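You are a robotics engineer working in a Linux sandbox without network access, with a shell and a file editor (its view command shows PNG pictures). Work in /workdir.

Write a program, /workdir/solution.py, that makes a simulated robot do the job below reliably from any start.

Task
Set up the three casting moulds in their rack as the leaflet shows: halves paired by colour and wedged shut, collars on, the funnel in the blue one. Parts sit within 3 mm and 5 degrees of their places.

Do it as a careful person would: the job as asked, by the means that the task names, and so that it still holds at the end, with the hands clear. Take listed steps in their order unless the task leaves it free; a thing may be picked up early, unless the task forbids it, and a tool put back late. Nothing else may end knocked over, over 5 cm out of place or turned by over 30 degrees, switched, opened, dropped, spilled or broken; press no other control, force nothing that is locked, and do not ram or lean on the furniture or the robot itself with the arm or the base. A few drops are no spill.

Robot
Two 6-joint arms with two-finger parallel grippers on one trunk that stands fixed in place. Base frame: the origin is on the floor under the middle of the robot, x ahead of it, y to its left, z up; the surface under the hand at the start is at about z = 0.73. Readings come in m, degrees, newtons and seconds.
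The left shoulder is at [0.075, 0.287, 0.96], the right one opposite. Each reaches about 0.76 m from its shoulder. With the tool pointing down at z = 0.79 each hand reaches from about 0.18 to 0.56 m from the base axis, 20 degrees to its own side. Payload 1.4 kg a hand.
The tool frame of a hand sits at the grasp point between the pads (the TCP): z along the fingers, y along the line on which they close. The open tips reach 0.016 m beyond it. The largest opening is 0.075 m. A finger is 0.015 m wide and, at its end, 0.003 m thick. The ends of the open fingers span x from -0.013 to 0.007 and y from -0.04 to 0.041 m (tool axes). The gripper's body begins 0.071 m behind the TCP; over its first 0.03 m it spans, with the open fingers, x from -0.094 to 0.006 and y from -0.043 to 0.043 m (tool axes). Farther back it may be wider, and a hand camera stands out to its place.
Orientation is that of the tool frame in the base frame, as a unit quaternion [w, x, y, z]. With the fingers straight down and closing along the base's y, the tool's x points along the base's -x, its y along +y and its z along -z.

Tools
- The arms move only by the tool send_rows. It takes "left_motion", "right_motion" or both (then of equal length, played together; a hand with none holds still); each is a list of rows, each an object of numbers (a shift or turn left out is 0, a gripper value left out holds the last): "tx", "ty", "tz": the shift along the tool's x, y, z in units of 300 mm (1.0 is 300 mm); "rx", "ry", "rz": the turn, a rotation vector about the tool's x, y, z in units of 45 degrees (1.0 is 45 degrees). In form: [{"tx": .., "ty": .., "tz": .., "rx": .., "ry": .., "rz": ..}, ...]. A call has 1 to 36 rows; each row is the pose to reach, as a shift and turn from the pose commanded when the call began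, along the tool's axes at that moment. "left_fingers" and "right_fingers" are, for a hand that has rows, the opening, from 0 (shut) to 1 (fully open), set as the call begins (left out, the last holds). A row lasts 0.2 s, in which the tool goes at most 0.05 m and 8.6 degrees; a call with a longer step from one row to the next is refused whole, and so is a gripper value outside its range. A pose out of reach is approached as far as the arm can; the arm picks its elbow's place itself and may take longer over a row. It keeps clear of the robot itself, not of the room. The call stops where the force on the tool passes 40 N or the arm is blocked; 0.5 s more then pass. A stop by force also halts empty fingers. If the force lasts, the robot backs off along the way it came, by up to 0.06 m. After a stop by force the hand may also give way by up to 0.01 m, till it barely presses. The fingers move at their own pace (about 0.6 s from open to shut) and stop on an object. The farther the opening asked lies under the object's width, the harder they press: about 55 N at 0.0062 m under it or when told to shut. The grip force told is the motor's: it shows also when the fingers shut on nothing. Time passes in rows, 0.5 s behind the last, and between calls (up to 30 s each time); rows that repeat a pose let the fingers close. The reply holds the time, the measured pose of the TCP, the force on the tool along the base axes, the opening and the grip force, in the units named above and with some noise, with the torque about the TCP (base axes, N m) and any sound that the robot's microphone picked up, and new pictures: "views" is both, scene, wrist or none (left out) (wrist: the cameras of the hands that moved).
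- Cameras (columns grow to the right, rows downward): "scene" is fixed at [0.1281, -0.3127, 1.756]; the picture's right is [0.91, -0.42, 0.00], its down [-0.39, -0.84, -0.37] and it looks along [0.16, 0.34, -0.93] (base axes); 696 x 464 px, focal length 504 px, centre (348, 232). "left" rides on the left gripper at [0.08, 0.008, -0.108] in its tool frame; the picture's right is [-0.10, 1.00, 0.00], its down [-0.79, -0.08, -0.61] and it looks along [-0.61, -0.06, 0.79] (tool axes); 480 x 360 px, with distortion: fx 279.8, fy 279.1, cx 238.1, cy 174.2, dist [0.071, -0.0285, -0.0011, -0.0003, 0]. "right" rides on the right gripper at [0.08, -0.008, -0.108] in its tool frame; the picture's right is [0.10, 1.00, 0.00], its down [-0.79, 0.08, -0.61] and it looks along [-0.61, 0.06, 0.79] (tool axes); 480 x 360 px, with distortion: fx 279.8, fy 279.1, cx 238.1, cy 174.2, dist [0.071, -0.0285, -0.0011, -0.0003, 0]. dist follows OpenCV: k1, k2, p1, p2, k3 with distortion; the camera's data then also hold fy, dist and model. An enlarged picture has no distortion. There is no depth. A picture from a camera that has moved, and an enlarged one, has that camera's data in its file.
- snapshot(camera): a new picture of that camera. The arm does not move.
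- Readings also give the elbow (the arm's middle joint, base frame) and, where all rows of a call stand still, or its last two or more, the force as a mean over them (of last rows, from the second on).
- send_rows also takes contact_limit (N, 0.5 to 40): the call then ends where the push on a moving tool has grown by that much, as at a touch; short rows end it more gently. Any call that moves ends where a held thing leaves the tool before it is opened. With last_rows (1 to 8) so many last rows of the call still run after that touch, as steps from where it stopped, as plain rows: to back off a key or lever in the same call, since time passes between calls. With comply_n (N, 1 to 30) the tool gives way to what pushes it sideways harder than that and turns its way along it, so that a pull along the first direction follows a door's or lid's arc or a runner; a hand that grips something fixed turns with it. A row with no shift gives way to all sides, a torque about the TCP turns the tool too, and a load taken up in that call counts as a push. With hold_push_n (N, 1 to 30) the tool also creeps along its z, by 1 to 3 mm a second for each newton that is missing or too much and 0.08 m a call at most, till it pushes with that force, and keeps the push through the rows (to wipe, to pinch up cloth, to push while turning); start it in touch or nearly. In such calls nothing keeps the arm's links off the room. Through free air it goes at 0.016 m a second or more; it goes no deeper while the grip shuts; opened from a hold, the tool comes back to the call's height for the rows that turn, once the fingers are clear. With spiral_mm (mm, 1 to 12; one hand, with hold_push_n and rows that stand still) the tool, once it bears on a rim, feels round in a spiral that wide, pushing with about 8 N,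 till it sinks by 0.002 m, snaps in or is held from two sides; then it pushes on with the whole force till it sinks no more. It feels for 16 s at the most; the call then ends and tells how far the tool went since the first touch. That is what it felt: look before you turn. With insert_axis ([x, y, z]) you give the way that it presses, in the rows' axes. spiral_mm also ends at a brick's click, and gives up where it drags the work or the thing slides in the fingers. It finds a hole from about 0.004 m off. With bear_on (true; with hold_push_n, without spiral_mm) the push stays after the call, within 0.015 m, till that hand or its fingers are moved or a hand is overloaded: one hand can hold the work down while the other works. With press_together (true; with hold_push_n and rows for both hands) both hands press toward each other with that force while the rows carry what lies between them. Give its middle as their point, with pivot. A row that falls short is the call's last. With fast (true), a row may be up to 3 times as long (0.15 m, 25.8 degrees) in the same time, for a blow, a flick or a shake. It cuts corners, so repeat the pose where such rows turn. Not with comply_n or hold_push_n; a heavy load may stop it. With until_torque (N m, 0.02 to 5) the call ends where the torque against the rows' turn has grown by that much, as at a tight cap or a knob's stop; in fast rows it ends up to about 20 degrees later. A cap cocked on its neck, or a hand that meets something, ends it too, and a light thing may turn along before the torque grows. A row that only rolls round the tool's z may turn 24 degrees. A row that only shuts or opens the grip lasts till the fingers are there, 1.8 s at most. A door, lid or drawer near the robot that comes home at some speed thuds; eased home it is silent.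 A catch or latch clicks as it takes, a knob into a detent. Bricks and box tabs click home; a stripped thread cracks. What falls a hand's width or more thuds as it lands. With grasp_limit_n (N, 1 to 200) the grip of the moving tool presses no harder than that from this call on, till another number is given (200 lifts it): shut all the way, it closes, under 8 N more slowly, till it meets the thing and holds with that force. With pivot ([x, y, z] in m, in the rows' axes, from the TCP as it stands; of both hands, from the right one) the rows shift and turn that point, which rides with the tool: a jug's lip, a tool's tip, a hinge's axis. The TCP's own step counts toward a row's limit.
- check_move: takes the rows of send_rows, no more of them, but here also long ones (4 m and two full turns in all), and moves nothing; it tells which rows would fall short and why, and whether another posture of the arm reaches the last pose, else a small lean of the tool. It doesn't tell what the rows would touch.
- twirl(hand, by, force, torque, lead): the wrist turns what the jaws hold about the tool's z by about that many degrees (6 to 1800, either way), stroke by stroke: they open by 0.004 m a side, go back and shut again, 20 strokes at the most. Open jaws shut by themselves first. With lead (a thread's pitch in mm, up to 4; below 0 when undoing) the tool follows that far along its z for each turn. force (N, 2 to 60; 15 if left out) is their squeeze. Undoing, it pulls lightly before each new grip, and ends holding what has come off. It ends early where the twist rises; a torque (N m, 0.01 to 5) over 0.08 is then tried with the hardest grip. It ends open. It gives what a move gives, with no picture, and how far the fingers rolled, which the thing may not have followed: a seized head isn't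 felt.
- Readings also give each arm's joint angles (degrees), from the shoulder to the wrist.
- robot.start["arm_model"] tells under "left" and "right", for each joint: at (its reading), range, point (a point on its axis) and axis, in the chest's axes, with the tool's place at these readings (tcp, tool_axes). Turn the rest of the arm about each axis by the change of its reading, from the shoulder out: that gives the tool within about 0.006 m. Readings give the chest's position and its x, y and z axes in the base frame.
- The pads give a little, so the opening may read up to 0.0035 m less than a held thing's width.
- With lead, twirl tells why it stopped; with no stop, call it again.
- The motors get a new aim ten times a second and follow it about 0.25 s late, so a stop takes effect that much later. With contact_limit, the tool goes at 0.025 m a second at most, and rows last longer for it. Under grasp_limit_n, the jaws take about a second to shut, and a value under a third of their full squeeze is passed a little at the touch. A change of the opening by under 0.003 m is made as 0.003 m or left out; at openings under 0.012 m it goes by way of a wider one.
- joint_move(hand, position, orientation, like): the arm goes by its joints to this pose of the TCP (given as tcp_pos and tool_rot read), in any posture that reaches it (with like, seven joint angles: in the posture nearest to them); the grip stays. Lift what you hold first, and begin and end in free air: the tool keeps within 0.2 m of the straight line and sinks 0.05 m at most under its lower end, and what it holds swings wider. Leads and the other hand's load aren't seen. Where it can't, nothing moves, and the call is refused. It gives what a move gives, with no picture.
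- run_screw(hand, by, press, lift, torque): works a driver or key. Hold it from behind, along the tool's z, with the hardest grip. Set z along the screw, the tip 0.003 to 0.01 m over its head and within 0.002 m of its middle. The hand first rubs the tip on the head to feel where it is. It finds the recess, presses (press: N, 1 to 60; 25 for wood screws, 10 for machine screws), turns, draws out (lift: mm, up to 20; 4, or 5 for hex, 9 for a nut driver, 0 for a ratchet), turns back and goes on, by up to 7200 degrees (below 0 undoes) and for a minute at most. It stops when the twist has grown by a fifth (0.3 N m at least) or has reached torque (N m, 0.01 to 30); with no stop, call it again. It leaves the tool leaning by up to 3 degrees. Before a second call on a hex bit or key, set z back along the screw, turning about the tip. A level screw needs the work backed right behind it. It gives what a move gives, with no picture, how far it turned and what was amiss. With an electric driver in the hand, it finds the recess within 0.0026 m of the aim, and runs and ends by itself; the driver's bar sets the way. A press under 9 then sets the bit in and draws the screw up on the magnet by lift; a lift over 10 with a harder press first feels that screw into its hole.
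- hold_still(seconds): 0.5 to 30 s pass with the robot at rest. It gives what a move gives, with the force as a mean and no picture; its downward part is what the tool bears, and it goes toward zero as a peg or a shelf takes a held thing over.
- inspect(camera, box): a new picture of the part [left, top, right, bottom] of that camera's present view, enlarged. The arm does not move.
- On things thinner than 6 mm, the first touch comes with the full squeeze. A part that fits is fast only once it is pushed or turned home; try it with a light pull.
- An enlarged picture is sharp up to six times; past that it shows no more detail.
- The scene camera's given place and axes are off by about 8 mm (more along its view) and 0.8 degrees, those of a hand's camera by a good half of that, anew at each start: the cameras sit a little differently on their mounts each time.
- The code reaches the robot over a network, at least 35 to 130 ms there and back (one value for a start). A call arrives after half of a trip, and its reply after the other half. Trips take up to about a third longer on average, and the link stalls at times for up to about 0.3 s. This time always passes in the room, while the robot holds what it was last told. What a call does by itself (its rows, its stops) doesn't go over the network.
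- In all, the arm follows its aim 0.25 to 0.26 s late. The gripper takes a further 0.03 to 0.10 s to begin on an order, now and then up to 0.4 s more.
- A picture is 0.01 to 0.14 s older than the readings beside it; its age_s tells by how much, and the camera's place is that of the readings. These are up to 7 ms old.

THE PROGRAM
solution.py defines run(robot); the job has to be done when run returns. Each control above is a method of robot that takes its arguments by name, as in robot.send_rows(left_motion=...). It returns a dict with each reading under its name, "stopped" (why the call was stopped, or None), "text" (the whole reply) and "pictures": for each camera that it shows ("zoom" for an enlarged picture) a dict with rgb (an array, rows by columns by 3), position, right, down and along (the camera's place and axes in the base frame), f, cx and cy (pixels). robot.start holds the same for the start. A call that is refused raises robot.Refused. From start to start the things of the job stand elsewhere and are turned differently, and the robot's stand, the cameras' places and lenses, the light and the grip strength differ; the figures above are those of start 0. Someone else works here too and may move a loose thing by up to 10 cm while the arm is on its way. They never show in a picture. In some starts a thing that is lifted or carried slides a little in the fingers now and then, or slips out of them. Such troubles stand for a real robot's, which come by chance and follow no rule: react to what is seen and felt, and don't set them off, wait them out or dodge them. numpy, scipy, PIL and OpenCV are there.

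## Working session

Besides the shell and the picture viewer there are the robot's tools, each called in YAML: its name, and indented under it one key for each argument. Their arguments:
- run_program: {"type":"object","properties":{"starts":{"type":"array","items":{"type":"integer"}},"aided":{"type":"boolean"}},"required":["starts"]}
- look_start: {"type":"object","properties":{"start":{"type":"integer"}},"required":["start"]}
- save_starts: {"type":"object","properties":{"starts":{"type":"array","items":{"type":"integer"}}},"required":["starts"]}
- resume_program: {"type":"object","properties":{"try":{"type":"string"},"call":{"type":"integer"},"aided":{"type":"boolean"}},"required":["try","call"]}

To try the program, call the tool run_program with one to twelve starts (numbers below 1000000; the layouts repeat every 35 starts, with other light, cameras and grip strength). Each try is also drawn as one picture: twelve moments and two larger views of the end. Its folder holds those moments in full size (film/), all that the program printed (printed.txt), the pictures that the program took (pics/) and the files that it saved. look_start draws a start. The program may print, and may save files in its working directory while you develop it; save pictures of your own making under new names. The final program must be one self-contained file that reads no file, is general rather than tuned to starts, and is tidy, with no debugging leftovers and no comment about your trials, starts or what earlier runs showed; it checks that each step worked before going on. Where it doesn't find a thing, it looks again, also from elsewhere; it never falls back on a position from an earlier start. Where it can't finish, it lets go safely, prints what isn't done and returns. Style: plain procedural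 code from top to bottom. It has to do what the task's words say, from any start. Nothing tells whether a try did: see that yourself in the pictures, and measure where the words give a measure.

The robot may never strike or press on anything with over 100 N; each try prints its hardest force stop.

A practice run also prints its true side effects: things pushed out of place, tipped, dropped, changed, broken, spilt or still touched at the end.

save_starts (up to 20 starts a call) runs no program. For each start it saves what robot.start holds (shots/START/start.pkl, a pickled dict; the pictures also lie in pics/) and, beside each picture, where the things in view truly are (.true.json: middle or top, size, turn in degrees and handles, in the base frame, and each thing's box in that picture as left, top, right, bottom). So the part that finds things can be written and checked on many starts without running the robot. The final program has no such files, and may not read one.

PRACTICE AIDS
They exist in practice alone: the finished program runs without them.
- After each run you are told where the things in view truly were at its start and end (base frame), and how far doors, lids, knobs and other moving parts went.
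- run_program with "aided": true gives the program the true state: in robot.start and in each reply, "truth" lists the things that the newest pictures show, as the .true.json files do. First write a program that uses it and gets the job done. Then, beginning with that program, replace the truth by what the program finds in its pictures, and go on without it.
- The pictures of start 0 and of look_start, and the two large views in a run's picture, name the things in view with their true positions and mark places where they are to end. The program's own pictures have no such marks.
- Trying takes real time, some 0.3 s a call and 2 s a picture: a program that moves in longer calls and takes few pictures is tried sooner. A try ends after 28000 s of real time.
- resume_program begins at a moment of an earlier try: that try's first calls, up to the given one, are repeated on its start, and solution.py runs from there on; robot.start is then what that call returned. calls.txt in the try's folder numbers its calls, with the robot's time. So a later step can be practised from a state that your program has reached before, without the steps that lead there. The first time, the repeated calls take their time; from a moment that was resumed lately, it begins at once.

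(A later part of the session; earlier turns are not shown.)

```bash
cd /workdir && cat src/p6_planning.py
```

```text
# ---------------------------------------------------------------- choosing grasps

PAD, FINGERTIP = (-0.001, 0, 0.006), (0.004, 0, 0.0153)
PLAY_ROOM, STANDOFF, SHORT_RUN, REGRASP = 0.016, 0.1, 0.04, 3.0
TIPS_DOWN = turn("y", np.arange(-30, 31, 10)) @ DOWN @ shift(*-np.array(FINGERTIP))
ANY_LEAN = np.concatenate([turn("z", yaw) @ turn("x", roll) @ TIPS_DOWN
                           for yaw in range(0, 360, 15) for roll in (-15, 0, 15)])
PUSH_OPENING, PUSH_GAP = 0.022, 0.009
ASKEW = np.array([-6, 6, -12, 12, -18, 18, -24, 24])
SQUEEZE = {"half": 35, "wedge": 30, "collar": 20, "funnel": 12}


def opening_for(width):
    return min(width + PLAY_ROOM, OPEN)


def grasp_set(kind, families):
    """Tool poses in a part's frame.  A family is: the turn of the closing line, the width, and pad places with
    their costs; every other place gets the leans in between.  A wedge that the camera sees end-on could swing
    unnoticed, so that costs more."""
    tools, widths, costs = [], [], []
    for line, width, pads in families:
        for number, (*pad, cost) in enumerate(pads):
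            for flip in (0,) if SHAPES[kind].axial else (0, 180):
                leans = turn("y", np.arange(-180, 180, 12) + 6 * (number % 2))
                poses = shift(*pad) @ line @ turn("z", flip) @ leans @ DOWN @ shift(*-np.array(PAD))
                balls = hand_balls(width + PLAY_ROOM)
                free = poses[ball_gaps(transform(poses, balls[:, :3]), balls[:, 3], SHAPES[kind].solids) > 0.005]
                sights = unit(place_of(free, camera_mount("left")[:3, 3] * (1, 0, 1)) - SHAPES[kind].middle)
                end_on = ramp(abs(sights[:, 0] + 0.08 * sights[:, 2]), 0.35, 0.2) * (abs(sights[:, 2]) > 0.9)
                tools += list(free)
                widths += [width] * len(free)
                costs += list(cost + 2 * end_on * (kind == "wedge"))
    return SimpleNamespace(tools=np.array(tools), widths=np.array(widths), costs=np.array(costs))


ACROSS, THROUGH, LENGTHWISE = np.eye(4), turn("z", 90), turn("x", 90)
GRASPS = {
    "half": grasp_set("half", [
        (ACROSS, 0.058, [(0, 0, 0.066, 0), (-0.005, 0, 0.07, 0.1), (0, 0, 0.045, 0.3),
                         (-0.01, 0, 0.081, 1.5), (0.01, 0, 0.081, 1.5)]),
        (THROUGH, 0.028, [(0, side * y, z, cost) for side in (-1, 1) for y, z, cost in
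                          [(0.021, 0.07, 2), (0.021, 0.045, 2)] + 2 * [(0.023, 0.08, 2.5)] + 2 * [(0.027, 0.08, 8)]])]),
    "wedge": grasp_set("wedge", [
        (ACROSS, 0.04, [(-0.011, 0, 0.067, 0), (-0.009, 0, 0.06, 0.1), (-0.002, 0, 0.06, 0.5), (-0.002, 0, 0.066, 0.5),
                        (-0.001, 0, 0.05, 0.6), (0.001, 0, 0.038, 1), (-0.014, 0, 0.06, 0.5), (-0.013, 0, 0.045, 1)]),
        (THROUGH, 0.015, [(-0.0075, y, 0.052, 2) for y in (-0.01, 0.01)]),
        (LENGTHWISE, 0.07, [(x, y, 0.035, 4) for x in (0.005, -0.012) for y in (-0.008, 0.008)])]),
    "collar": grasp_set("collar", [(ACROSS, 0.039, [(0, 0, 0.0205, 0), (0, 0, 0.0235, 0.3)])]),
    "funnel": grasp_set("funnel", [(ACROSS, 0.056, [(0, 0, 0.053, 0), (0, 0, 0.053, 0.1)])]),
}


def same_poses(kind, pose):
    """All poses that come to the same for a part."""
    return pose @ turn("z", np.arange(0, 360, 15) if SHAPES[kind].axial else [0])


def reach_room(hand, q):
    """Degrees left to the joint stops and to the stretched arm."""
    return np.minimum(joint_room(as_read(hand, q)), np.nan_to_num(q[..., 2] - 20) / 2)


def free_run(hand, tool, way, opening, solids):
    """How far, up to the standoff, the tool can go from a pose in a direction."""
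    distances = np.linspace(SHORT_RUN - 0.015, STANDOFF, 6)
    q = joints_for(hand, shift(*np.outer(way, distances)) @ tool)
    fine = (reach_room(hand, q) > 1.5) & (arm_gaps(hand, np.nan_to_num(q), opening, solids) > 0.0)
    return distances[max(0, np.r_[fine, False].argmin() - 1)]


def access_costs(hand, grasps, poses, solids, least_gap):
    """The cost of each grasp of a part at each pose, with the way in and the lift; infinite if there is no room.
    Outside the rack a short way in and a short lift will do."""
    tools = poses[:, None] @ grasps.tools
    costs, deep = np.full(tools.shape[:2], np.inf), in_rack(poses[:, :3, 3])
    stations = ((0, 0, 1), (0, SHORT_RUN, 1), (SHORT_RUN, 0, 0), (0, 0, 0), (0, STANDOFF, 1), (STANDOFF, 0, 0))
    for width in np.unique(grasps.widths):
        chosen = np.array(np.nonzero((grasps.widths == width) & (tools[..., 2, 2] < -0.1)))
        cost = 0.5 * (np.degrees(np.arccos(np.clip(-tools[tuple(chosen)][:, 2, 2], -1, 1))) / 45) ** 2
        room, gap = np.full(len(cost), 90.0), np.ones(len(cost))
        for lift, back, play in stations:
            q = joints_for(hand, shift(z=lift) @ tools[tuple(chosen)] @ shift(z=-back))
            rooms, gaps = reach_room(hand, q), np.full(len(q), -1.0)
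            if (rooms > 2).any():
                gaps[rooms > 2] = arm_gaps(hand, q[rooms > 2], opening_for(width) if play else width, solids)
            fine = gaps > least_gap
            keep = fine | (max(lift, back) == STANDOFF) & ~(deep[chosen[0]] & (lift > 0))
            room, gap = np.where(fine, np.minimum(room, rooms), room), np.where(fine, np.minimum(gap, gaps), gap)
            chosen, cost, room, gap = chosen[:, keep], (cost + 0.7 * ~fine)[keep], room[keep], gap[keep]
        costs[tuple(chosen)] = cost + ramp(room, 14, 2) + 2 * ramp(gap, 0.012, 0.0) ** 2
    return costs


def best_access(grasps, places, solids, least_gap, hands=tuple(SIDE)):
    """For each place (a set of poses with extra costs) and each grasp of either hand: the least cost and its pose."""
    poses = np.concatenate([place.poses for place in places])
    costs = np.hstack([access_costs(hand, grasps, poses, solids, least_gap) for hand in hands])
    costs += np.concatenate([place.costs * np.ones(len(place.poses)) for place in places])[:, None]
    blocks = np.split(costs, np.cumsum([len(place.poses) for place in places])[:-1])
    return np.array([block.min(0) for block in blocks]), np.array([block.argmin(0) for block in blocks])


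def things_on_board(but):
    return solids_of([part for part in S.parts if part is not but]) + solids_of([S.bench])[:-1]


def free_spots(part):
    """Points of the board with room round them for a part, the roomiest first."""
    spots = np.array([(x, y, 0.02) for x in np.arange(-0.16, 0.09, 0.01) for y in np.arange(-0.37, 0.38, 0.01)])
    room = ball_gaps(transform(S.bench.pose, spots)[:, None], 0.0, things_on_board(part), 0.07)
    room, chosen = room - 0.01 * abs(spots[:, 1]), []
    for _ in range(10):
        chosen.append(spots[room.argmax(), :2])
        room[length(spots[:, :2] - chosen[-1]) < 0.09] = -1
    return chosen


def poses_on_board(part):
    """The ways to lay a part on the free spots of the board, in the bench frame."""
    form, poses = SHAPES[part.kind], []
    alike = [number for number, rest in enumerate(form.rests) if rest[2, :3] @ part.pose[2, :3] > 0.9]
    numbers = {"half": {0, *alike}, "wedge": {1, 2}, "collar": {0, 1, *alike}, "funnel": {1, 2}}[part.kind]
    for spot in free_spots(part):
        for rest in (form.rests[number] for number in sorted(numbers)):
            yaws = [0] if form.axial and abs(rest[2, 2]) > 0.99 else np.arange(0, 360, 30)
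            poses += list(shift(*spot) @ turn("z", yaws) @ rest)
    return poses


def waysides(part):
    """Free places where a part can be put down, to be taken again in another way or by the other hand:
    on the board, in its holder or, for a wedge, on top of a mould."""
    others = [other for other in S.parts if other is not part]
    groups = [(poses_on_board(part), things_on_board(part))]
    if part.kind == "funnel":
        groups.append(([shift(*RING) @ shift(z=0.001)], solids_of(others)))
    if part.kind == "wedge":
        rails = [shift(HOLDER_X, y) @ turn("z", yaw) @ shift(0.0038) for y in (-0.075, 0, 0.075) for yaw in (0, 180)]
        tops = [shift(JOINT_X, y, MOULD_Z) @ turn("z", yaw) @ shift(*rest[:2, 2] * 0.003) @ rest
                for colour, y in SLOTS.items() if step_of("front half", colour).done
                for yaw in range(0, 360, 15) for rest in SHAPES["wedge"].rests[1:3]]
        groups += [(rails, solids_of(others)), (tops, solids_of([other for other in others if other.kind != "half"]))]
    places = []
    for poses, solids in groups:
        poses = S.bench.pose @ np.reshape(poses, (-1, 4, 4))
        for pose, gap in zip(poses, ball_gaps(transform(poses, outer_points(part.kind)), 0.0, solids)):
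            if gap > 0.01:
                cost = ramp(gap, 0.025, 0.01) + 0.5 * (pose[2, 2] < 0.99)
                places.append(SimpleNamespace(poses=same_poses(part.kind, pose), costs=cost))
    return places


def entries(part, tight):
    """The ways to bring the open fingers round a part, in its frame.  Where it is tight, they may come in off the
    middle or askew, and push the part into line as they close."""
    tools = GRASPS[part.kind].tools
    if not tight or SHAPES[part.kind].axial:
        return tools[None]
    spare = (np.minimum(GRASPS[part.kind].widths + PLAY_ROOM, OPEN) - GRASPS[part.kind].widths) / 2
    pads, up = shift(*place_of(tools, PAD).T), part.pose[2, :3]
    askew = [pads @ from_vector(np.r_[up * np.radians(angle), 0, 0, 0]) @ inverse(pads) @ tools for angle in ASKEW]
    return np.array([tools, tools @ shift(0, -0.7 * spare), tools @ shift(0, 0.7 * spare), *askew])


def plan_move(part, goal, tight=False, without=()):
    """The first pick and place on the cheapest way to a goal: hand, grasp, where to put the part and the whole cost."""
    grasps, solids, least_gap = GRASPS[part.kind], obstacles(part, *without), 0.0 if tight else 0.002
    source, ways_in = SimpleNamespace(poses=same_poses(part.kind, part.pose), costs=0.0), entries(part, tight)
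    entering = [SimpleNamespace(tools=tools, widths=grasps.widths) for tools in ways_in]
    first, taken = np.concatenate([best_access(way, [source], solids, least_gap) for way in entering], 1)
    first += np.r_[0, 2, 2, 1 + abs(ASKEW) / 3][:len(first), None]
    own, way_in = np.tile(grasps.costs, 2), first.argmin(0)
    first = first.min(0) + own + S.penalties[part.kind]
    (last,), (put,) = best_access(grasps, [goal], solids, least_gap)
    to_go, via = last, np.full(len(last), -1)
    if np.isfinite(first).any() and (first + last).min() > first.min() + last.min() + REGRASP:
        places = waysides(part)
        between, chosen = best_access(grasps, places, solids, 0.003)
        for _ in range(3):
            onward = between + REGRASP + (between + own + to_go).min(1)[:, None]
            via, to_go = np.where(onward.min(0) < last, onward.argmin(0), -1), np.minimum(onward.min(0), last)
    i = (first + to_go).argmin()
    hand, grasp = list(SIDE)[i // len(grasps.tools)], i % len(grasps.tools)
    end = goal.poses[put[i]] if via[i] < 0 else places[via[i]].poses[chosen[via[i], i]]
    start = source.poses[int(taken[way_in[i], i])]
    return SimpleNamespace(part=part, cost=(first + to_go)[i], hand=hand, number=i, grasp=grasps.tools[grasp],
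                           width=grasps.widths[grasp], entry=ways_in[way_in[i], grasp], start=on_bench(start),
                           end=on_bench(end), final=via[i] < 0, legs=None)


def any_wayside(part, keep_free=None):
    """A goal that takes a part well away from where it is, and from another part that needs room."""
    places = [place for place in waysides(part) if length(place.poses[0, :3, 3] - part.pose[:3, 3]) > 0.08]
    costs = [place.costs + S.random.rand() / 2 for place in places]
    if keep_free:
        distances = length(np.array([place.poses[0, :3, 3] for place in places]) - middle_of(keep_free))
        costs = costs + 20 * ramp(distances, 0.28, 0.1)
    return SimpleNamespace(poses=np.concatenate([place.poses for place in places]),
                           costs=np.repeat(costs, [len(place.poses) for place in places]))


def plan_touch(spots, solids, leans=ANY_LEAN, opening=0.0):
    """The hand and the pose about its fingertips with which it can best touch these spots; None if there is none."""
    options = []
    tools = shift(z=np.array([-0.004, 0.03, 0.06]))[:, None, None] @ shift(*np.transpose(spots))[:, None] @ leans
    for hand in SIDE:
        q = joints_for(hand, tools)
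        room = reach_room(hand, q).min((0, 1))
        gaps = arm_gaps(hand, np.nan_to_num(q), opening, solids).min((0, 1))
        costs = ramp(room, 14, 2) + 3 * ramp(gaps, 0.006, 0) - 4 * leans[:, 2, 2] ** 2
        costs += 0.002 * joint_distance(q[2, 0], joints_now(hand))
        options += [(costs[i], hand, leans[i]) for i in np.flatnonzero((room > 2) & (gaps > 0.001))]
    return min(options, key=lambda option: option[0])[1:] if options else None


def top_of(part):
    """The point of a part's upper side that lies over its middle."""
    middle, planes = middle_of(part), solids_of([part])[0].planes
    upper = planes[planes[:, 2] > 0.1]
    return middle + (0, 0, (-(upper[:, :3] @ middle + upper[:, 3]) / upper[:, 2]).min())


def behind(wedge, way):
    """The point from which the fingertips push a lying wedge along a way: off its thick end or off a side."""
    _, sideways, lengthwise = way @ wedge.pose[:3, :3]
    off_side = (-0.007, -np.sign(sideways) * (0.02 + PUSH_GAP), 0.04)
    point = off_side if abs(sideways) > abs(lengthwise) else (-0.009, 0, 0.07 + PUSH_GAP)
    return np.r_[place_of(wedge.pose, point)[:2], S.bench.pose[2, 3] + 0.011]


def plan_push(wedge, way, solids):
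    """The hand and its pose to push a lying wedge along a way with the fingertips spread; None if there is none."""
    spot, balls = behind(wedge, way), hand_balls(PUSH_OPENING)
    face = wedge.pose[:2, abs(way @ wedge.pose[:3, :3]).argmax()]
    leans = (turn("z", np.degrees(np.arctan2(face[1], face[0])) + (0, 180))[:, None] @ TIPS_DOWN).reshape(-1, 4, 4)
    gaps = ball_gaps(transform(shift(*spot - (0, 0, 0.005)) @ leans, balls[:, :3]), balls[:, 3], solids_of([wedge]))
    return plan_touch(spot + np.outer((0, 0.5, 1), way), solids, leans[gaps > 0.003], PUSH_OPENING)


def free_shifts(wedge, ways):
    """For each of a grid of shifts round none, whether a lying wedge would be on the board and clear of things."""
    outline = [(-0.004, y, z) for y in np.linspace(-0.02, 0.02, 5) for z in np.linspace(0, 0.07, 8)]
    outline = transform(wedge.pose, outline)
    outline[:, 2] = middle_of(wedge)[2] + 0.004
    gaps = ball_gaps(outline + ways[:, None], 0.0, things_on_board(wedge))
    x, y, _ = transform(inverse(S.bench.pose), middle_of(wedge) + ways).T
    on_board = (x > BOARD[0] + 0.03) & (x < BOARD[1] - 0.03) & (abs(y) < BOARD[3] - 0.03)
    return on_board & (gaps > np.minimum(0.007, gaps[len(gaps) // 2] + 0.2 * length(ways)) - 0.002)


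def plan_slide(wedge, least_rise):
    """A way to slide a lying wedge to where there is room to take it, or None.  The fingertips push it, or draw it
    along two legs by its top; they hold the better there, the more the legs rise towards its thick end."""
    cells = np.indices((25, 25)).reshape(2, -1).T - 12
    ways, (_, sideways, uphill) = np.c_[cells * 0.01, np.zeros(len(cells))], wedge.pose[:3, :3].T
    free, drawn = free_shifts(wedge, ways), unit(ways) @ uphill > least_rise
    pushed = (unit(ways) @ uphill < -0.96) | (abs(unit(ways) @ sideways) > 0.96)
    ends = np.flatnonzero(free & (drawn | pushed) & (cells % 2 == 0).all(1) & (length(ways) > 0.025))
    if not len(ends):
        return None
    grasps, solids = GRASPS["wedge"], obstacles(wedge)
    places = [SimpleNamespace(poses=shift(*ways[[end]].T) @ wedge.pose, costs=0.0) for end in ends]
    costs = best_access(grasps, places, solids, 0.003)[0] + np.tile(grasps.costs, 2)
    costs = np.sort(costs, 1)[:, :6].clip(max=6).mean(1) + 8 * length(ways[ends])
    for end in ends[costs.argsort()][:min(16, (costs < 6).sum())]:
        shares = np.linspace(0, 1, 20)[:, None, None]
        passed = np.rint(np.concatenate([cells * shares, cells + (cells[end] - cells) * shares])).astype(int)
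        clear = free[(passed + 12) @ (25, 1)].all(0)
        legs = ways[[end]] + 0.7 * PUSH_GAP * unit(ways[end])
        push = pushed[end] and clear[end] and plan_push(wedge, legs[0], solids)
        if not push:
            clear &= drawn & (unit(ways[end] - ways) @ uphill > least_rise)
            legs = ways[[np.where(clear, length(ways) + length(ways[end] - ways), np.inf).argmin(), end]]
        touch = push or clear.any() and plan_touch(top_of(wedge) + np.vstack([np.zeros(3), legs]), solids)
        if touch:
            hand, lean = touch
            return SimpleNamespace(part=wedge, hand=hand, lean=lean, legs=legs, pushed=bool(push), way=ways[end])
    return None


# ---------------------------------------------------------------- the steps of the leaflet

def leaflet_steps():
    """The steps in their order, each with the pose of its part in the bench frame."""
    rows = [("back half", "half", BACK_X - 0.014, FLOOR_Z, 180, SLOTS),
            ("front half", "half", FRONT_X + 0.014, FLOOR_Z, 0, SLOTS),
            ("wedge", "wedge", FRONT_X, FLOOR_Z + 0.003, 0, SLOTS),
            ("collar", "collar", JOINT_X, MOULD_Z - 0.008, 0, SLOTS),
            ("funnel", "funnel", JOINT_X, MOULD_Z - 0.002, 0, [BLUE])]
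    return [SimpleNamespace(name=name, kind=kind, colour=colour, pose=shift(x, SLOTS[colour], z) @ turn("z", yaw),
                            layer=layer, part=None, done=False, good=False, firm=False, presses=0, tries=0, redone=0)
            for layer, (name, kind, x, z, yaw, colours) in enumerate(rows) for colour in colours]


def step_of(name, colour):
    return next(step for step in S.steps if step.name == name and step.colour == colour)


def reopen(step):
    """Makes a step's part a loose one again, and with it what has been put on that mould since."""
    for other in S.steps:
        if other.part and (other is step or other.colour == step.colour and other.layer > max(step.layer, 1)):
            other.part.step, other.part, other.done, other.firm = None, None, False, False
    step.redone += 1


def goal_of(step):
    """Where the hand may let go.  A wedge is dropped the last bit, as the fingers do not pass the mould."""
    if step.kind == "wedge":
        heights = np.arange(0.004, 0.034, 0.003)
        return SimpleNamespace(poses=S.bench.pose @ shift(-0.001, 0, heights) @ step.pose, costs=60 * heights)
    return SimpleNamespace(poses=same_poses(step.kind, S.bench.pose @ step.pose), costs=0.0)


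def candidates(step):
    """The loose parts that may serve for a step.  A half whose stripe is hidden has the colour that is short."""
    loose = [part for part in S.parts if part.kind == step.kind and not part.step and is_sure(part)]
    if step.kind != "half":
        return loose
    named = [part for part in S.parts if part.kind == "half" and is_sure(part) and colour_of(part) == step.colour]
    unnamed = [part for part in loose if colour_of(part) is None]
    guessed = unnamed if len(named) < 2 and len(unnamed) == 1 else []
    return [part for part in loose if colour_of(part) == step.colour] + guessed


def in_the_seat(step):
    """The loose parts that lie where a step's part has to go in."""
    way_in = S.bench.pose @ shift(z=np.array([0.005, 0.03])) @ step.pose
    room = transform(way_in, outer_points(step.kind)).reshape(-1, 3)
    body = moved_solid(S.bench.pose @ step.pose, solid(SHAPES[step.kind].corners))
    loose = sorted([part for part in S.parts if not part.step and is_sure(part)], key=lambda part: -middle_of(part)[2])
    return [part for part in loose if ball_gaps(room, 0.0, solids_of([part])) < -0.001 or overlaps(part, [body])]


def can_slide(part):
    return part.kind == "wedge" and abs(part.pose[2, 0]) > 0.97 and abs(on_bench(part.pose)[2, 3] - 0.004) < 0.009


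def choose_move(step):
    """The best move towards a step: carrying its part, else sliding it free, else clearing another one away.
    Of two halves, the one that suits the front better is kept for it."""
    parts, blockers = candidates(step), in_the_seat(step)
    if blockers:
        parts = [part for part in parts if len(blockers) == 1 and part is blockers[0]]
    for tight in (False, True):
        moves = [plan_move(part, goal_of(step), tight) for part in parts]
        costs = np.array([move.cost for move in moves])
        if step.name == "back half" and len(parts) == 2:
            front = goal_of(step_of("front half", step.colour))
            costs += [min(plan_move(part, front).cost, 20) for part in parts[::-1]]
        if np.isfinite(costs).any() and (tight or step.kind != "wedge" or moves[costs.argmin()].width < 0.06):
            return moves[costs.argmin()]
        for part in filter(can_slide, parts if not tight and step.tries < 7 else []):
            if plan := plan_slide(part, 0.4) or plan_slide(part, -0.1):
                return plan
        for other, part in [(other, None) for other in blockers] or hindrances(step, parts, tight):
            move = plan_move(other, any_wayside(other, part), tight)
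            if np.isfinite(move.cost):
                move.final = False
                return move
    return None


def hindrances(step, parts, tight):
    """Yields the loose parts that are in the hand's way, each with the part that it keeps from its place."""
    for part in parts:
        others = [other for other in S.parts if other is not part and not other.step]
        move = plan_move(part, goal_of(step), tight, others)
        if np.isfinite(move.cost):
            tools = S.bench.pose @ np.array([move.start @ move.entry, move.end @ move.grasp])
            q = joints_for(move.hand, np.concatenate([tools, tools @ shift(z=-SHORT_RUN), shift(z=SHORT_RUN) @ tools]))
            gaps = [arm_gaps(move.hand, q, opening_for(move.width), solids_of([other])).min() for other in others]
            yield from [(others[i], part) for i in np.argsort(gaps) if gaps[i] < 0.004]
```

```bash
cd /workdir && cat src/p4_motion.py
```

```text
# ---------------------------------------------------------------- moving the arms
# Plans are made in true joint angles.  They differ from the readings by an error that is
# learnt from the pictures, and the readings trail the aim by the joints' friction.

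FRICTION = np.array([0.2, 0.6, 0.3, 0.2, 0.3, 0.3])
PLAY = np.array([0.16, 0.04, 0.03, 0.04, 0.03, 0.05])
STIFFNESS = 100.0
WEIGHTS = {"half": 1.7, "wedge": 0.2, "collar": 0.3, "funnel": 0.2}
ROW_KEYS, ROW_UNITS = ("rx", "ry", "rz", "tx", "ty", "tz"), np.repeat((np.pi / 4, 0.3), 3)


class Trouble(Exception):
    """A step did not go as planned."""


def sag(q):
    """How far the links bend down at the joints, which grows with the lever of the gripper's weight."""
    slopes = np.radians(np.cumsum(q[..., 1:4], -1))
    wrist = 0.14 * np.sin(slopes[..., 2])
    elbow = wrist + 0.25 * np.sin(slopes[..., 1] - 0.24)
    shoulder = elbow + 0.264 * np.sin(slopes[..., 0])
    return np.stack([0 * wrist, 1.5 * (shoulder - 0.3), 1.5 * (elbow - 0.25), 2.5 * wrist, 0 * wrist, 0 * wrist], -1)


def joints_now(hand):
    return S.read[hand] + sag(S.read[hand]) + S.play[hand] + S.offset[hand]


def tool_now(hand):
    return tool_at(hand, joints_now(hand))


def held_by(hand):
    return S.held if S.held and S.held.hand == hand else None


def as_read(hand, q):
    return q - sag(q) - S.offset[hand]


def take_readings(reply):
    """Notes the joint angles, openings and forces of a reply; the read tool pose gives the angles more finely."""
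    S.reply = reply  # dbg
    for hand in SIDE:
        w, x, y, z = reply[hand + "_tool_rot"]
        tool = shift(*reply[hand + "_tcp_pos"])
        tool[:3, :3] = Rotation.from_quat([x, y, z, w]).as_matrix()
        q = joints_for(hand, tool)
        q = q if np.isfinite(q).all() else np.delete(np.array(reply[hand + "_joint angles"], float), 2)
        S.play[hand] = np.clip(S.play.get(hand, 0) + S.read.get(hand, q) - q, -PLAY, PLAY)
        S.read[hand] = q
        S.opening[hand], S.force[hand] = reply[hand + "_opening"], reply[hand + "_ft_force"]
    if S.held:
        S.held.pose = tool_now(S.held.hand) @ S.held.grip


def send(hand, aims, step=0.04, **options):
    """Leads the arm through these joint aims in rows no longer than step; a stop on the way is a Trouble."""
    path, previous = [], S.aim[hand]
    for aim in aims:
        tools = tool_at(hand, np.linspace(previous, aim, 25))
        moves = to_vector(inverse(tools[:-1]) @ tools[1:])
        count = max(24 * length(moves[:, 3:]).max() / step,
                    24 * np.degrees(length(moves[:, :3]).max()) / min(8.0, 400 * step),
                    abs(aim - previous)[1:3].max() / max(200 * step, 1.5))
        path += list(np.linspace(previous, aim, int(count) + 2)[1:])
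        previous = aim
    while path:
        batch, path = np.array(path[:36]), path[36:]
        moves = to_vector(inverse(tool_at(hand, S.aim[hand])) @ tool_at(hand, batch))
        rows = [dict(zip(ROW_KEYS, row)) for row in (moves / ROW_UNITS).tolist()]
        try:
            reply = S.robot.send_rows(**{hand + "_motion": rows}, **options)
        except S.robot.Refused as refusal:
            raise Trouble(f"the {hand} arm refused a move ({refusal})") from refusal
        take_readings(reply)
        S.aim[hand] = batch[-1]
        if reply["stopped"] or "out of reach" in reply["text"]:
            S.aim, S.aim_known = dict(S.read), dict.fromkeys(SIDE, False)
            raise Trouble(f"the {hand} arm stopped short ({reply['stopped'] or 'out of reach'})")


def wind_up(hand, q, force):
    """How far the aim must lead the soft joints for the tool to exert a force."""
    q = q[..., None, :]
    levers = (tool_at(hand, q + 0.01 * np.eye(6)) - tool_at(hand, q))[..., :3, 3] / np.radians(0.01)
    return np.degrees(levers @ force / STIFFNESS)


def aim_for(hand, q, coming_from, force=(0, 0, 0)):
    """The aim that brings the joints to rest at q, against their friction and the load, pushing with a force."""
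    weight = WEIGHTS[S.held.kind] if held_by(hand) else 0.0
    lead = wind_up(hand, q, np.add(force, (0, 0, weight)))
    return as_read(hand, q) + lead + S.trim[hand] + (FRICTION + PLAY) * np.clip((q - coming_from) / 0.15, -1, 1)


def straight_path(hand, tool):
    """The postures on the straight line from the present pose to a tool pose."""
    start = tool_now(hand)
    move = to_vector(inverse(start) @ tool)
    shares = np.linspace(0, 1, 2 + int(length(move[3:]) / 0.018))
    return joints_for(hand, np.array([start @ from_vector(move * share) for share in shares]))


def glide(hand, tool, step=0.02, force=(0, 0, 0)):
    """Moves the tool along a straight line, pushing with a force."""
    path = straight_path(hand, tool)
    if joint_room(as_read(hand, path[1:])).min() < 0:
        raise Trouble(f"the {hand} arm cannot follow a straight line here")
    send(hand, aim_for(hand, path[1:], path[:-1], force), step)
    _note("glide", hand, tool)  # dbg


def expect_at(hand, tool):
    """It is a Trouble if the tool has been held up on a way that should have been free; it may sag, though."""
    error = (tool_now(hand) - tool)[:3, 3]
    if length(error * (1, 1, 1 if error[2] > 0 else 0.3)) > 0.008:
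        raise Trouble(f"the {hand} hand met something on its way")


def come_to_rest(hand):
    """Waits until the arm has stopped swinging."""
    for _ in range(4):
        before = tool_now(hand)
        send(hand, [S.aim[hand]])
        if length((tool_now(hand) - before)[:3, 3]) < 0.0007:
            return


def relax(hand):
    """Takes the tension out of the joints without moving them."""
    send(hand, [S.read[hand]], 0.008)


def set_fingers(hand, opening, **options):
    send(hand, [S.aim[hand]] * 4, **{hand + "_fingers": float(np.clip(opening / OPEN, 0, 1))}, **options)


# ---------------------------------------------------------------- keeping clear

def solids_of(things):
    return [moved_solid(thing.pose, body) for thing in things for body in SHAPES[thing.kind].solids]


def surroundings(*but):
    return solids_of([thing for thing in [S.bench, S.leaflet] + S.parts if thing and not any(thing is x for x in but)])


def obstacles(*but):
    zones = [moved_solid(S.bench.pose, zone) for zone in ([TABLE] if S.leaflet else [TABLE, LEAFLET_ZONE])]
    return TRUNK + zones + surroundings(*but)


def ball_gaps(centres, radii, solids, enough=0.03):
    """For each set of balls, its distance from the nearest solid, counted up to enough."""
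    flat, sizes = centres.reshape(-1, 3), np.broadcast_to(radii, centres.shape[:-1]).ravel()
    gaps = np.full(len(flat), enough)
    low, high = flat.T - sizes - enough, flat.T + sizes + enough
    for body in solids:
        least, most = body.corners.min(0), body.corners.max(0)
        near = np.flatnonzero((low[2] < most[2]) & (low[1] < most[1]) & (high[1] > least[1]))
        near = near[(low[0, near] < most[0]) & (high[0, near] > least[0]) & (high[2, near] > least[2])]
        beyond = (flat[near] @ body.planes[:, :3].T + body.planes[:, 3]).max(1, initial=-1.0) - sizes[near]
        gaps[near] = np.minimum(gaps[near], beyond)
    return gaps.reshape(centres.shape[:-1]).min(-1)


@lru_cache(None)
def outer_points(kind):
    """Points on and between the corners of a part, to stand for it among obstacles."""
    corners = SHAPES[kind].corners[::1 if len(SHAPES[kind].corners) < 10 else 5]
    pairs = np.triu_indices(len(corners))
    return np.unique(((corners[pairs[0]] + corners[pairs[1]]) / 2).round(3), axis=0)


def arm_gaps(hand, q, opening, solids, load=None):
    """The room left round the arm at each posture; load holds the points of a carried part in the tool frame."""
    _, fore, wrist, tool = link_poses(hand, q)
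    balls = hand_balls(opening)
    if load is not None:
        balls = np.vstack([balls, np.c_[load, np.zeros(len(load))]])
    groups = ((tool, balls), (wrist, WRIST_BALLS), (fore, FORE_BALLS))
    centres = np.concatenate([transform(pose, group[:, :3]) for pose, group in groups], -2)
    return ball_gaps(centres, np.concatenate([group[:, 3] for _, group in groups]), solids)


def joint_distance(a, b):
    return length((a - b) * (1, 1, 1, 0.6, 0.6, 0.3))


def leg_is_clear(hand, a, b, opening, solids, load):
    """Whether the arm keeps its distance from a to b; near the ends it may be as close as it is there."""
    path = np.linspace(a, b, 3 + int(joint_distance(a, b) / 2))
    tips = tool_at(hand, path)[:, :3, 3]
    for group, enough in (([moved_solid(S.bench.pose, LOOSE_ZONE)], 0.01), (solids, 0.02)):
        gaps = arm_gaps(hand, path, opening, group, load)
        wanted = np.minimum(gaps[0] + 0.2 * length(tips - tips[0]), gaps[-1] + 0.2 * length(tips - tips[-1]))
        if (gaps < np.minimum(wanted, enough) - 0.002).any():
            return False
    return True


def find_route(hand, start, goal, opening, solids, load):
    """The shortest chain of postures that leads to the goal clear of everything, or None."""
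    if leg_is_clear(hand, start, goal, opening, solids, load):
        return [goal]
    ends = tool_at(hand, np.array([start, goal]))
    raised = joints_for(hand, shift(z=np.array([0.03, 0.06, 0.1, 0.15]))[:, None] @ ends).reshape(-1, 6)
    between = start + S.random.rand(80, 1).round(1) * (goal - start)
    between += S.random.randn(80, 6) * (10, 12, 12, 10, 8, 15) - (0, 12, 0, 0, 0, 0)
    drawn_in = [end + (OVERVIEW - end) * (0, 1, 1, 1, 1, 0) * share
                for end in (start, goal) for share in (0.15, 0.3, 0.6, 1)]
    ways = np.vstack([raised, drawn_in, between, OVERVIEW])
    ways = ways[joint_room(as_read(hand, ways)) > 2]
    nodes = np.vstack([start, goal, ways[arm_gaps(hand, ways, opening, solids, load) > 0.02]])
    queue, done = [(0.0, 0.0, [0])], set()
    while queue:
        _, cost, chain = heapq.heappop(queue)
        last = chain[-1]
        if last in done or (last and not leg_is_clear(hand, nodes[chain[-2]], nodes[last], opening, solids, load)):
            continue
        if last == 1:
            return list(nodes[chain[1:]])
        done.add(last)
        for i in set(range(len(nodes))) - done:
            so_far = cost + joint_distance(nodes[last], nodes[i]) + 3
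            heapq.heappush(queue, (so_far + 1.3 * joint_distance(nodes[i], nodes[1]), so_far, chain + [i]))
    return None


def regain_aim(hand):
    """After a stop the commanded pose is known only roughly; a move to an absolute pose settles it."""
    tool = tool_at(hand, S.aim[hand])
    x, y, z, w = Rotation.from_matrix(tool[:3, :3]).as_quat().tolist()
    try:
        take_readings(S.robot.joint_move(hand=hand, position=tool[:3, 3].tolist(), orientation=[w, x, y, z],
                                         like=np.insert(S.aim[hand], 2, 0).tolist()))
    except S.robot.Refused:
        return
    S.aim_known[hand] = True


def back_away(hand, distance, step=0.02):
    """Draws the hand back along its fingers, or else upwards, as far as the arm allows."""
    tool = tool_now(hand)
    for end in [end for way in (distance, distance / 2) for end in (tool @ shift(z=-way), shift(z=way) @ tool)]:
        path = straight_path(hand, end)
        if joint_room(as_read(hand, path[1:])).min() > 0.5 and arm_gaps(hand, path[-1], S.opening[hand], TRUNK) > 0:
            return glide(hand, end, step)


def travel(hand, goal, opening=None):
    """Brings an arm to a posture through free air, after the other arm has made way."""
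    if goal is not PARKED and joint_distance(joints_now(OTHER[hand]), PARKED) > 15:
        travel(OTHER[hand], PARKED)
    held, width = held_by(hand), max(S.opening[hand], opening or 0)
    load = transform(held.grip, outer_points(held.kind)) if held else None
    for _ in range(3):
        start = joints_now(hand)
        route = find_route(hand, start, goal, width, obstacles(held), load)
        if route:
            break
        if arm_gaps(hand, start, width, obstacles(held) + [moved_solid(S.bench.pose, LOOSE_ZONE)], load) < 0.015:
            back_away(hand, 0.04)
    else:
        raise Trouble(f"no clear way for the {hand} arm")
    S.trim[hand] *= 0.5
    before = ([start] + route)[-2]
    last_aim = aim_for(hand, goal, before)
    corners = [as_read(hand, q) for q in route[:-1] for _ in range(2)]
    near_goal = last_aim + (before - goal) * min(0.3, 2 / (joint_distance(before, goal) + 1e-6))
    fingers = {hand + "_fingers": min(1.0, opening / OPEN)} if opening is not None else {}
    send(hand, corners + [near_goal, last_aim, last_aim], 0.03 if held else 0.045, **fingers)
    if not S.aim_known[hand]:
        regain_aim(hand)
```

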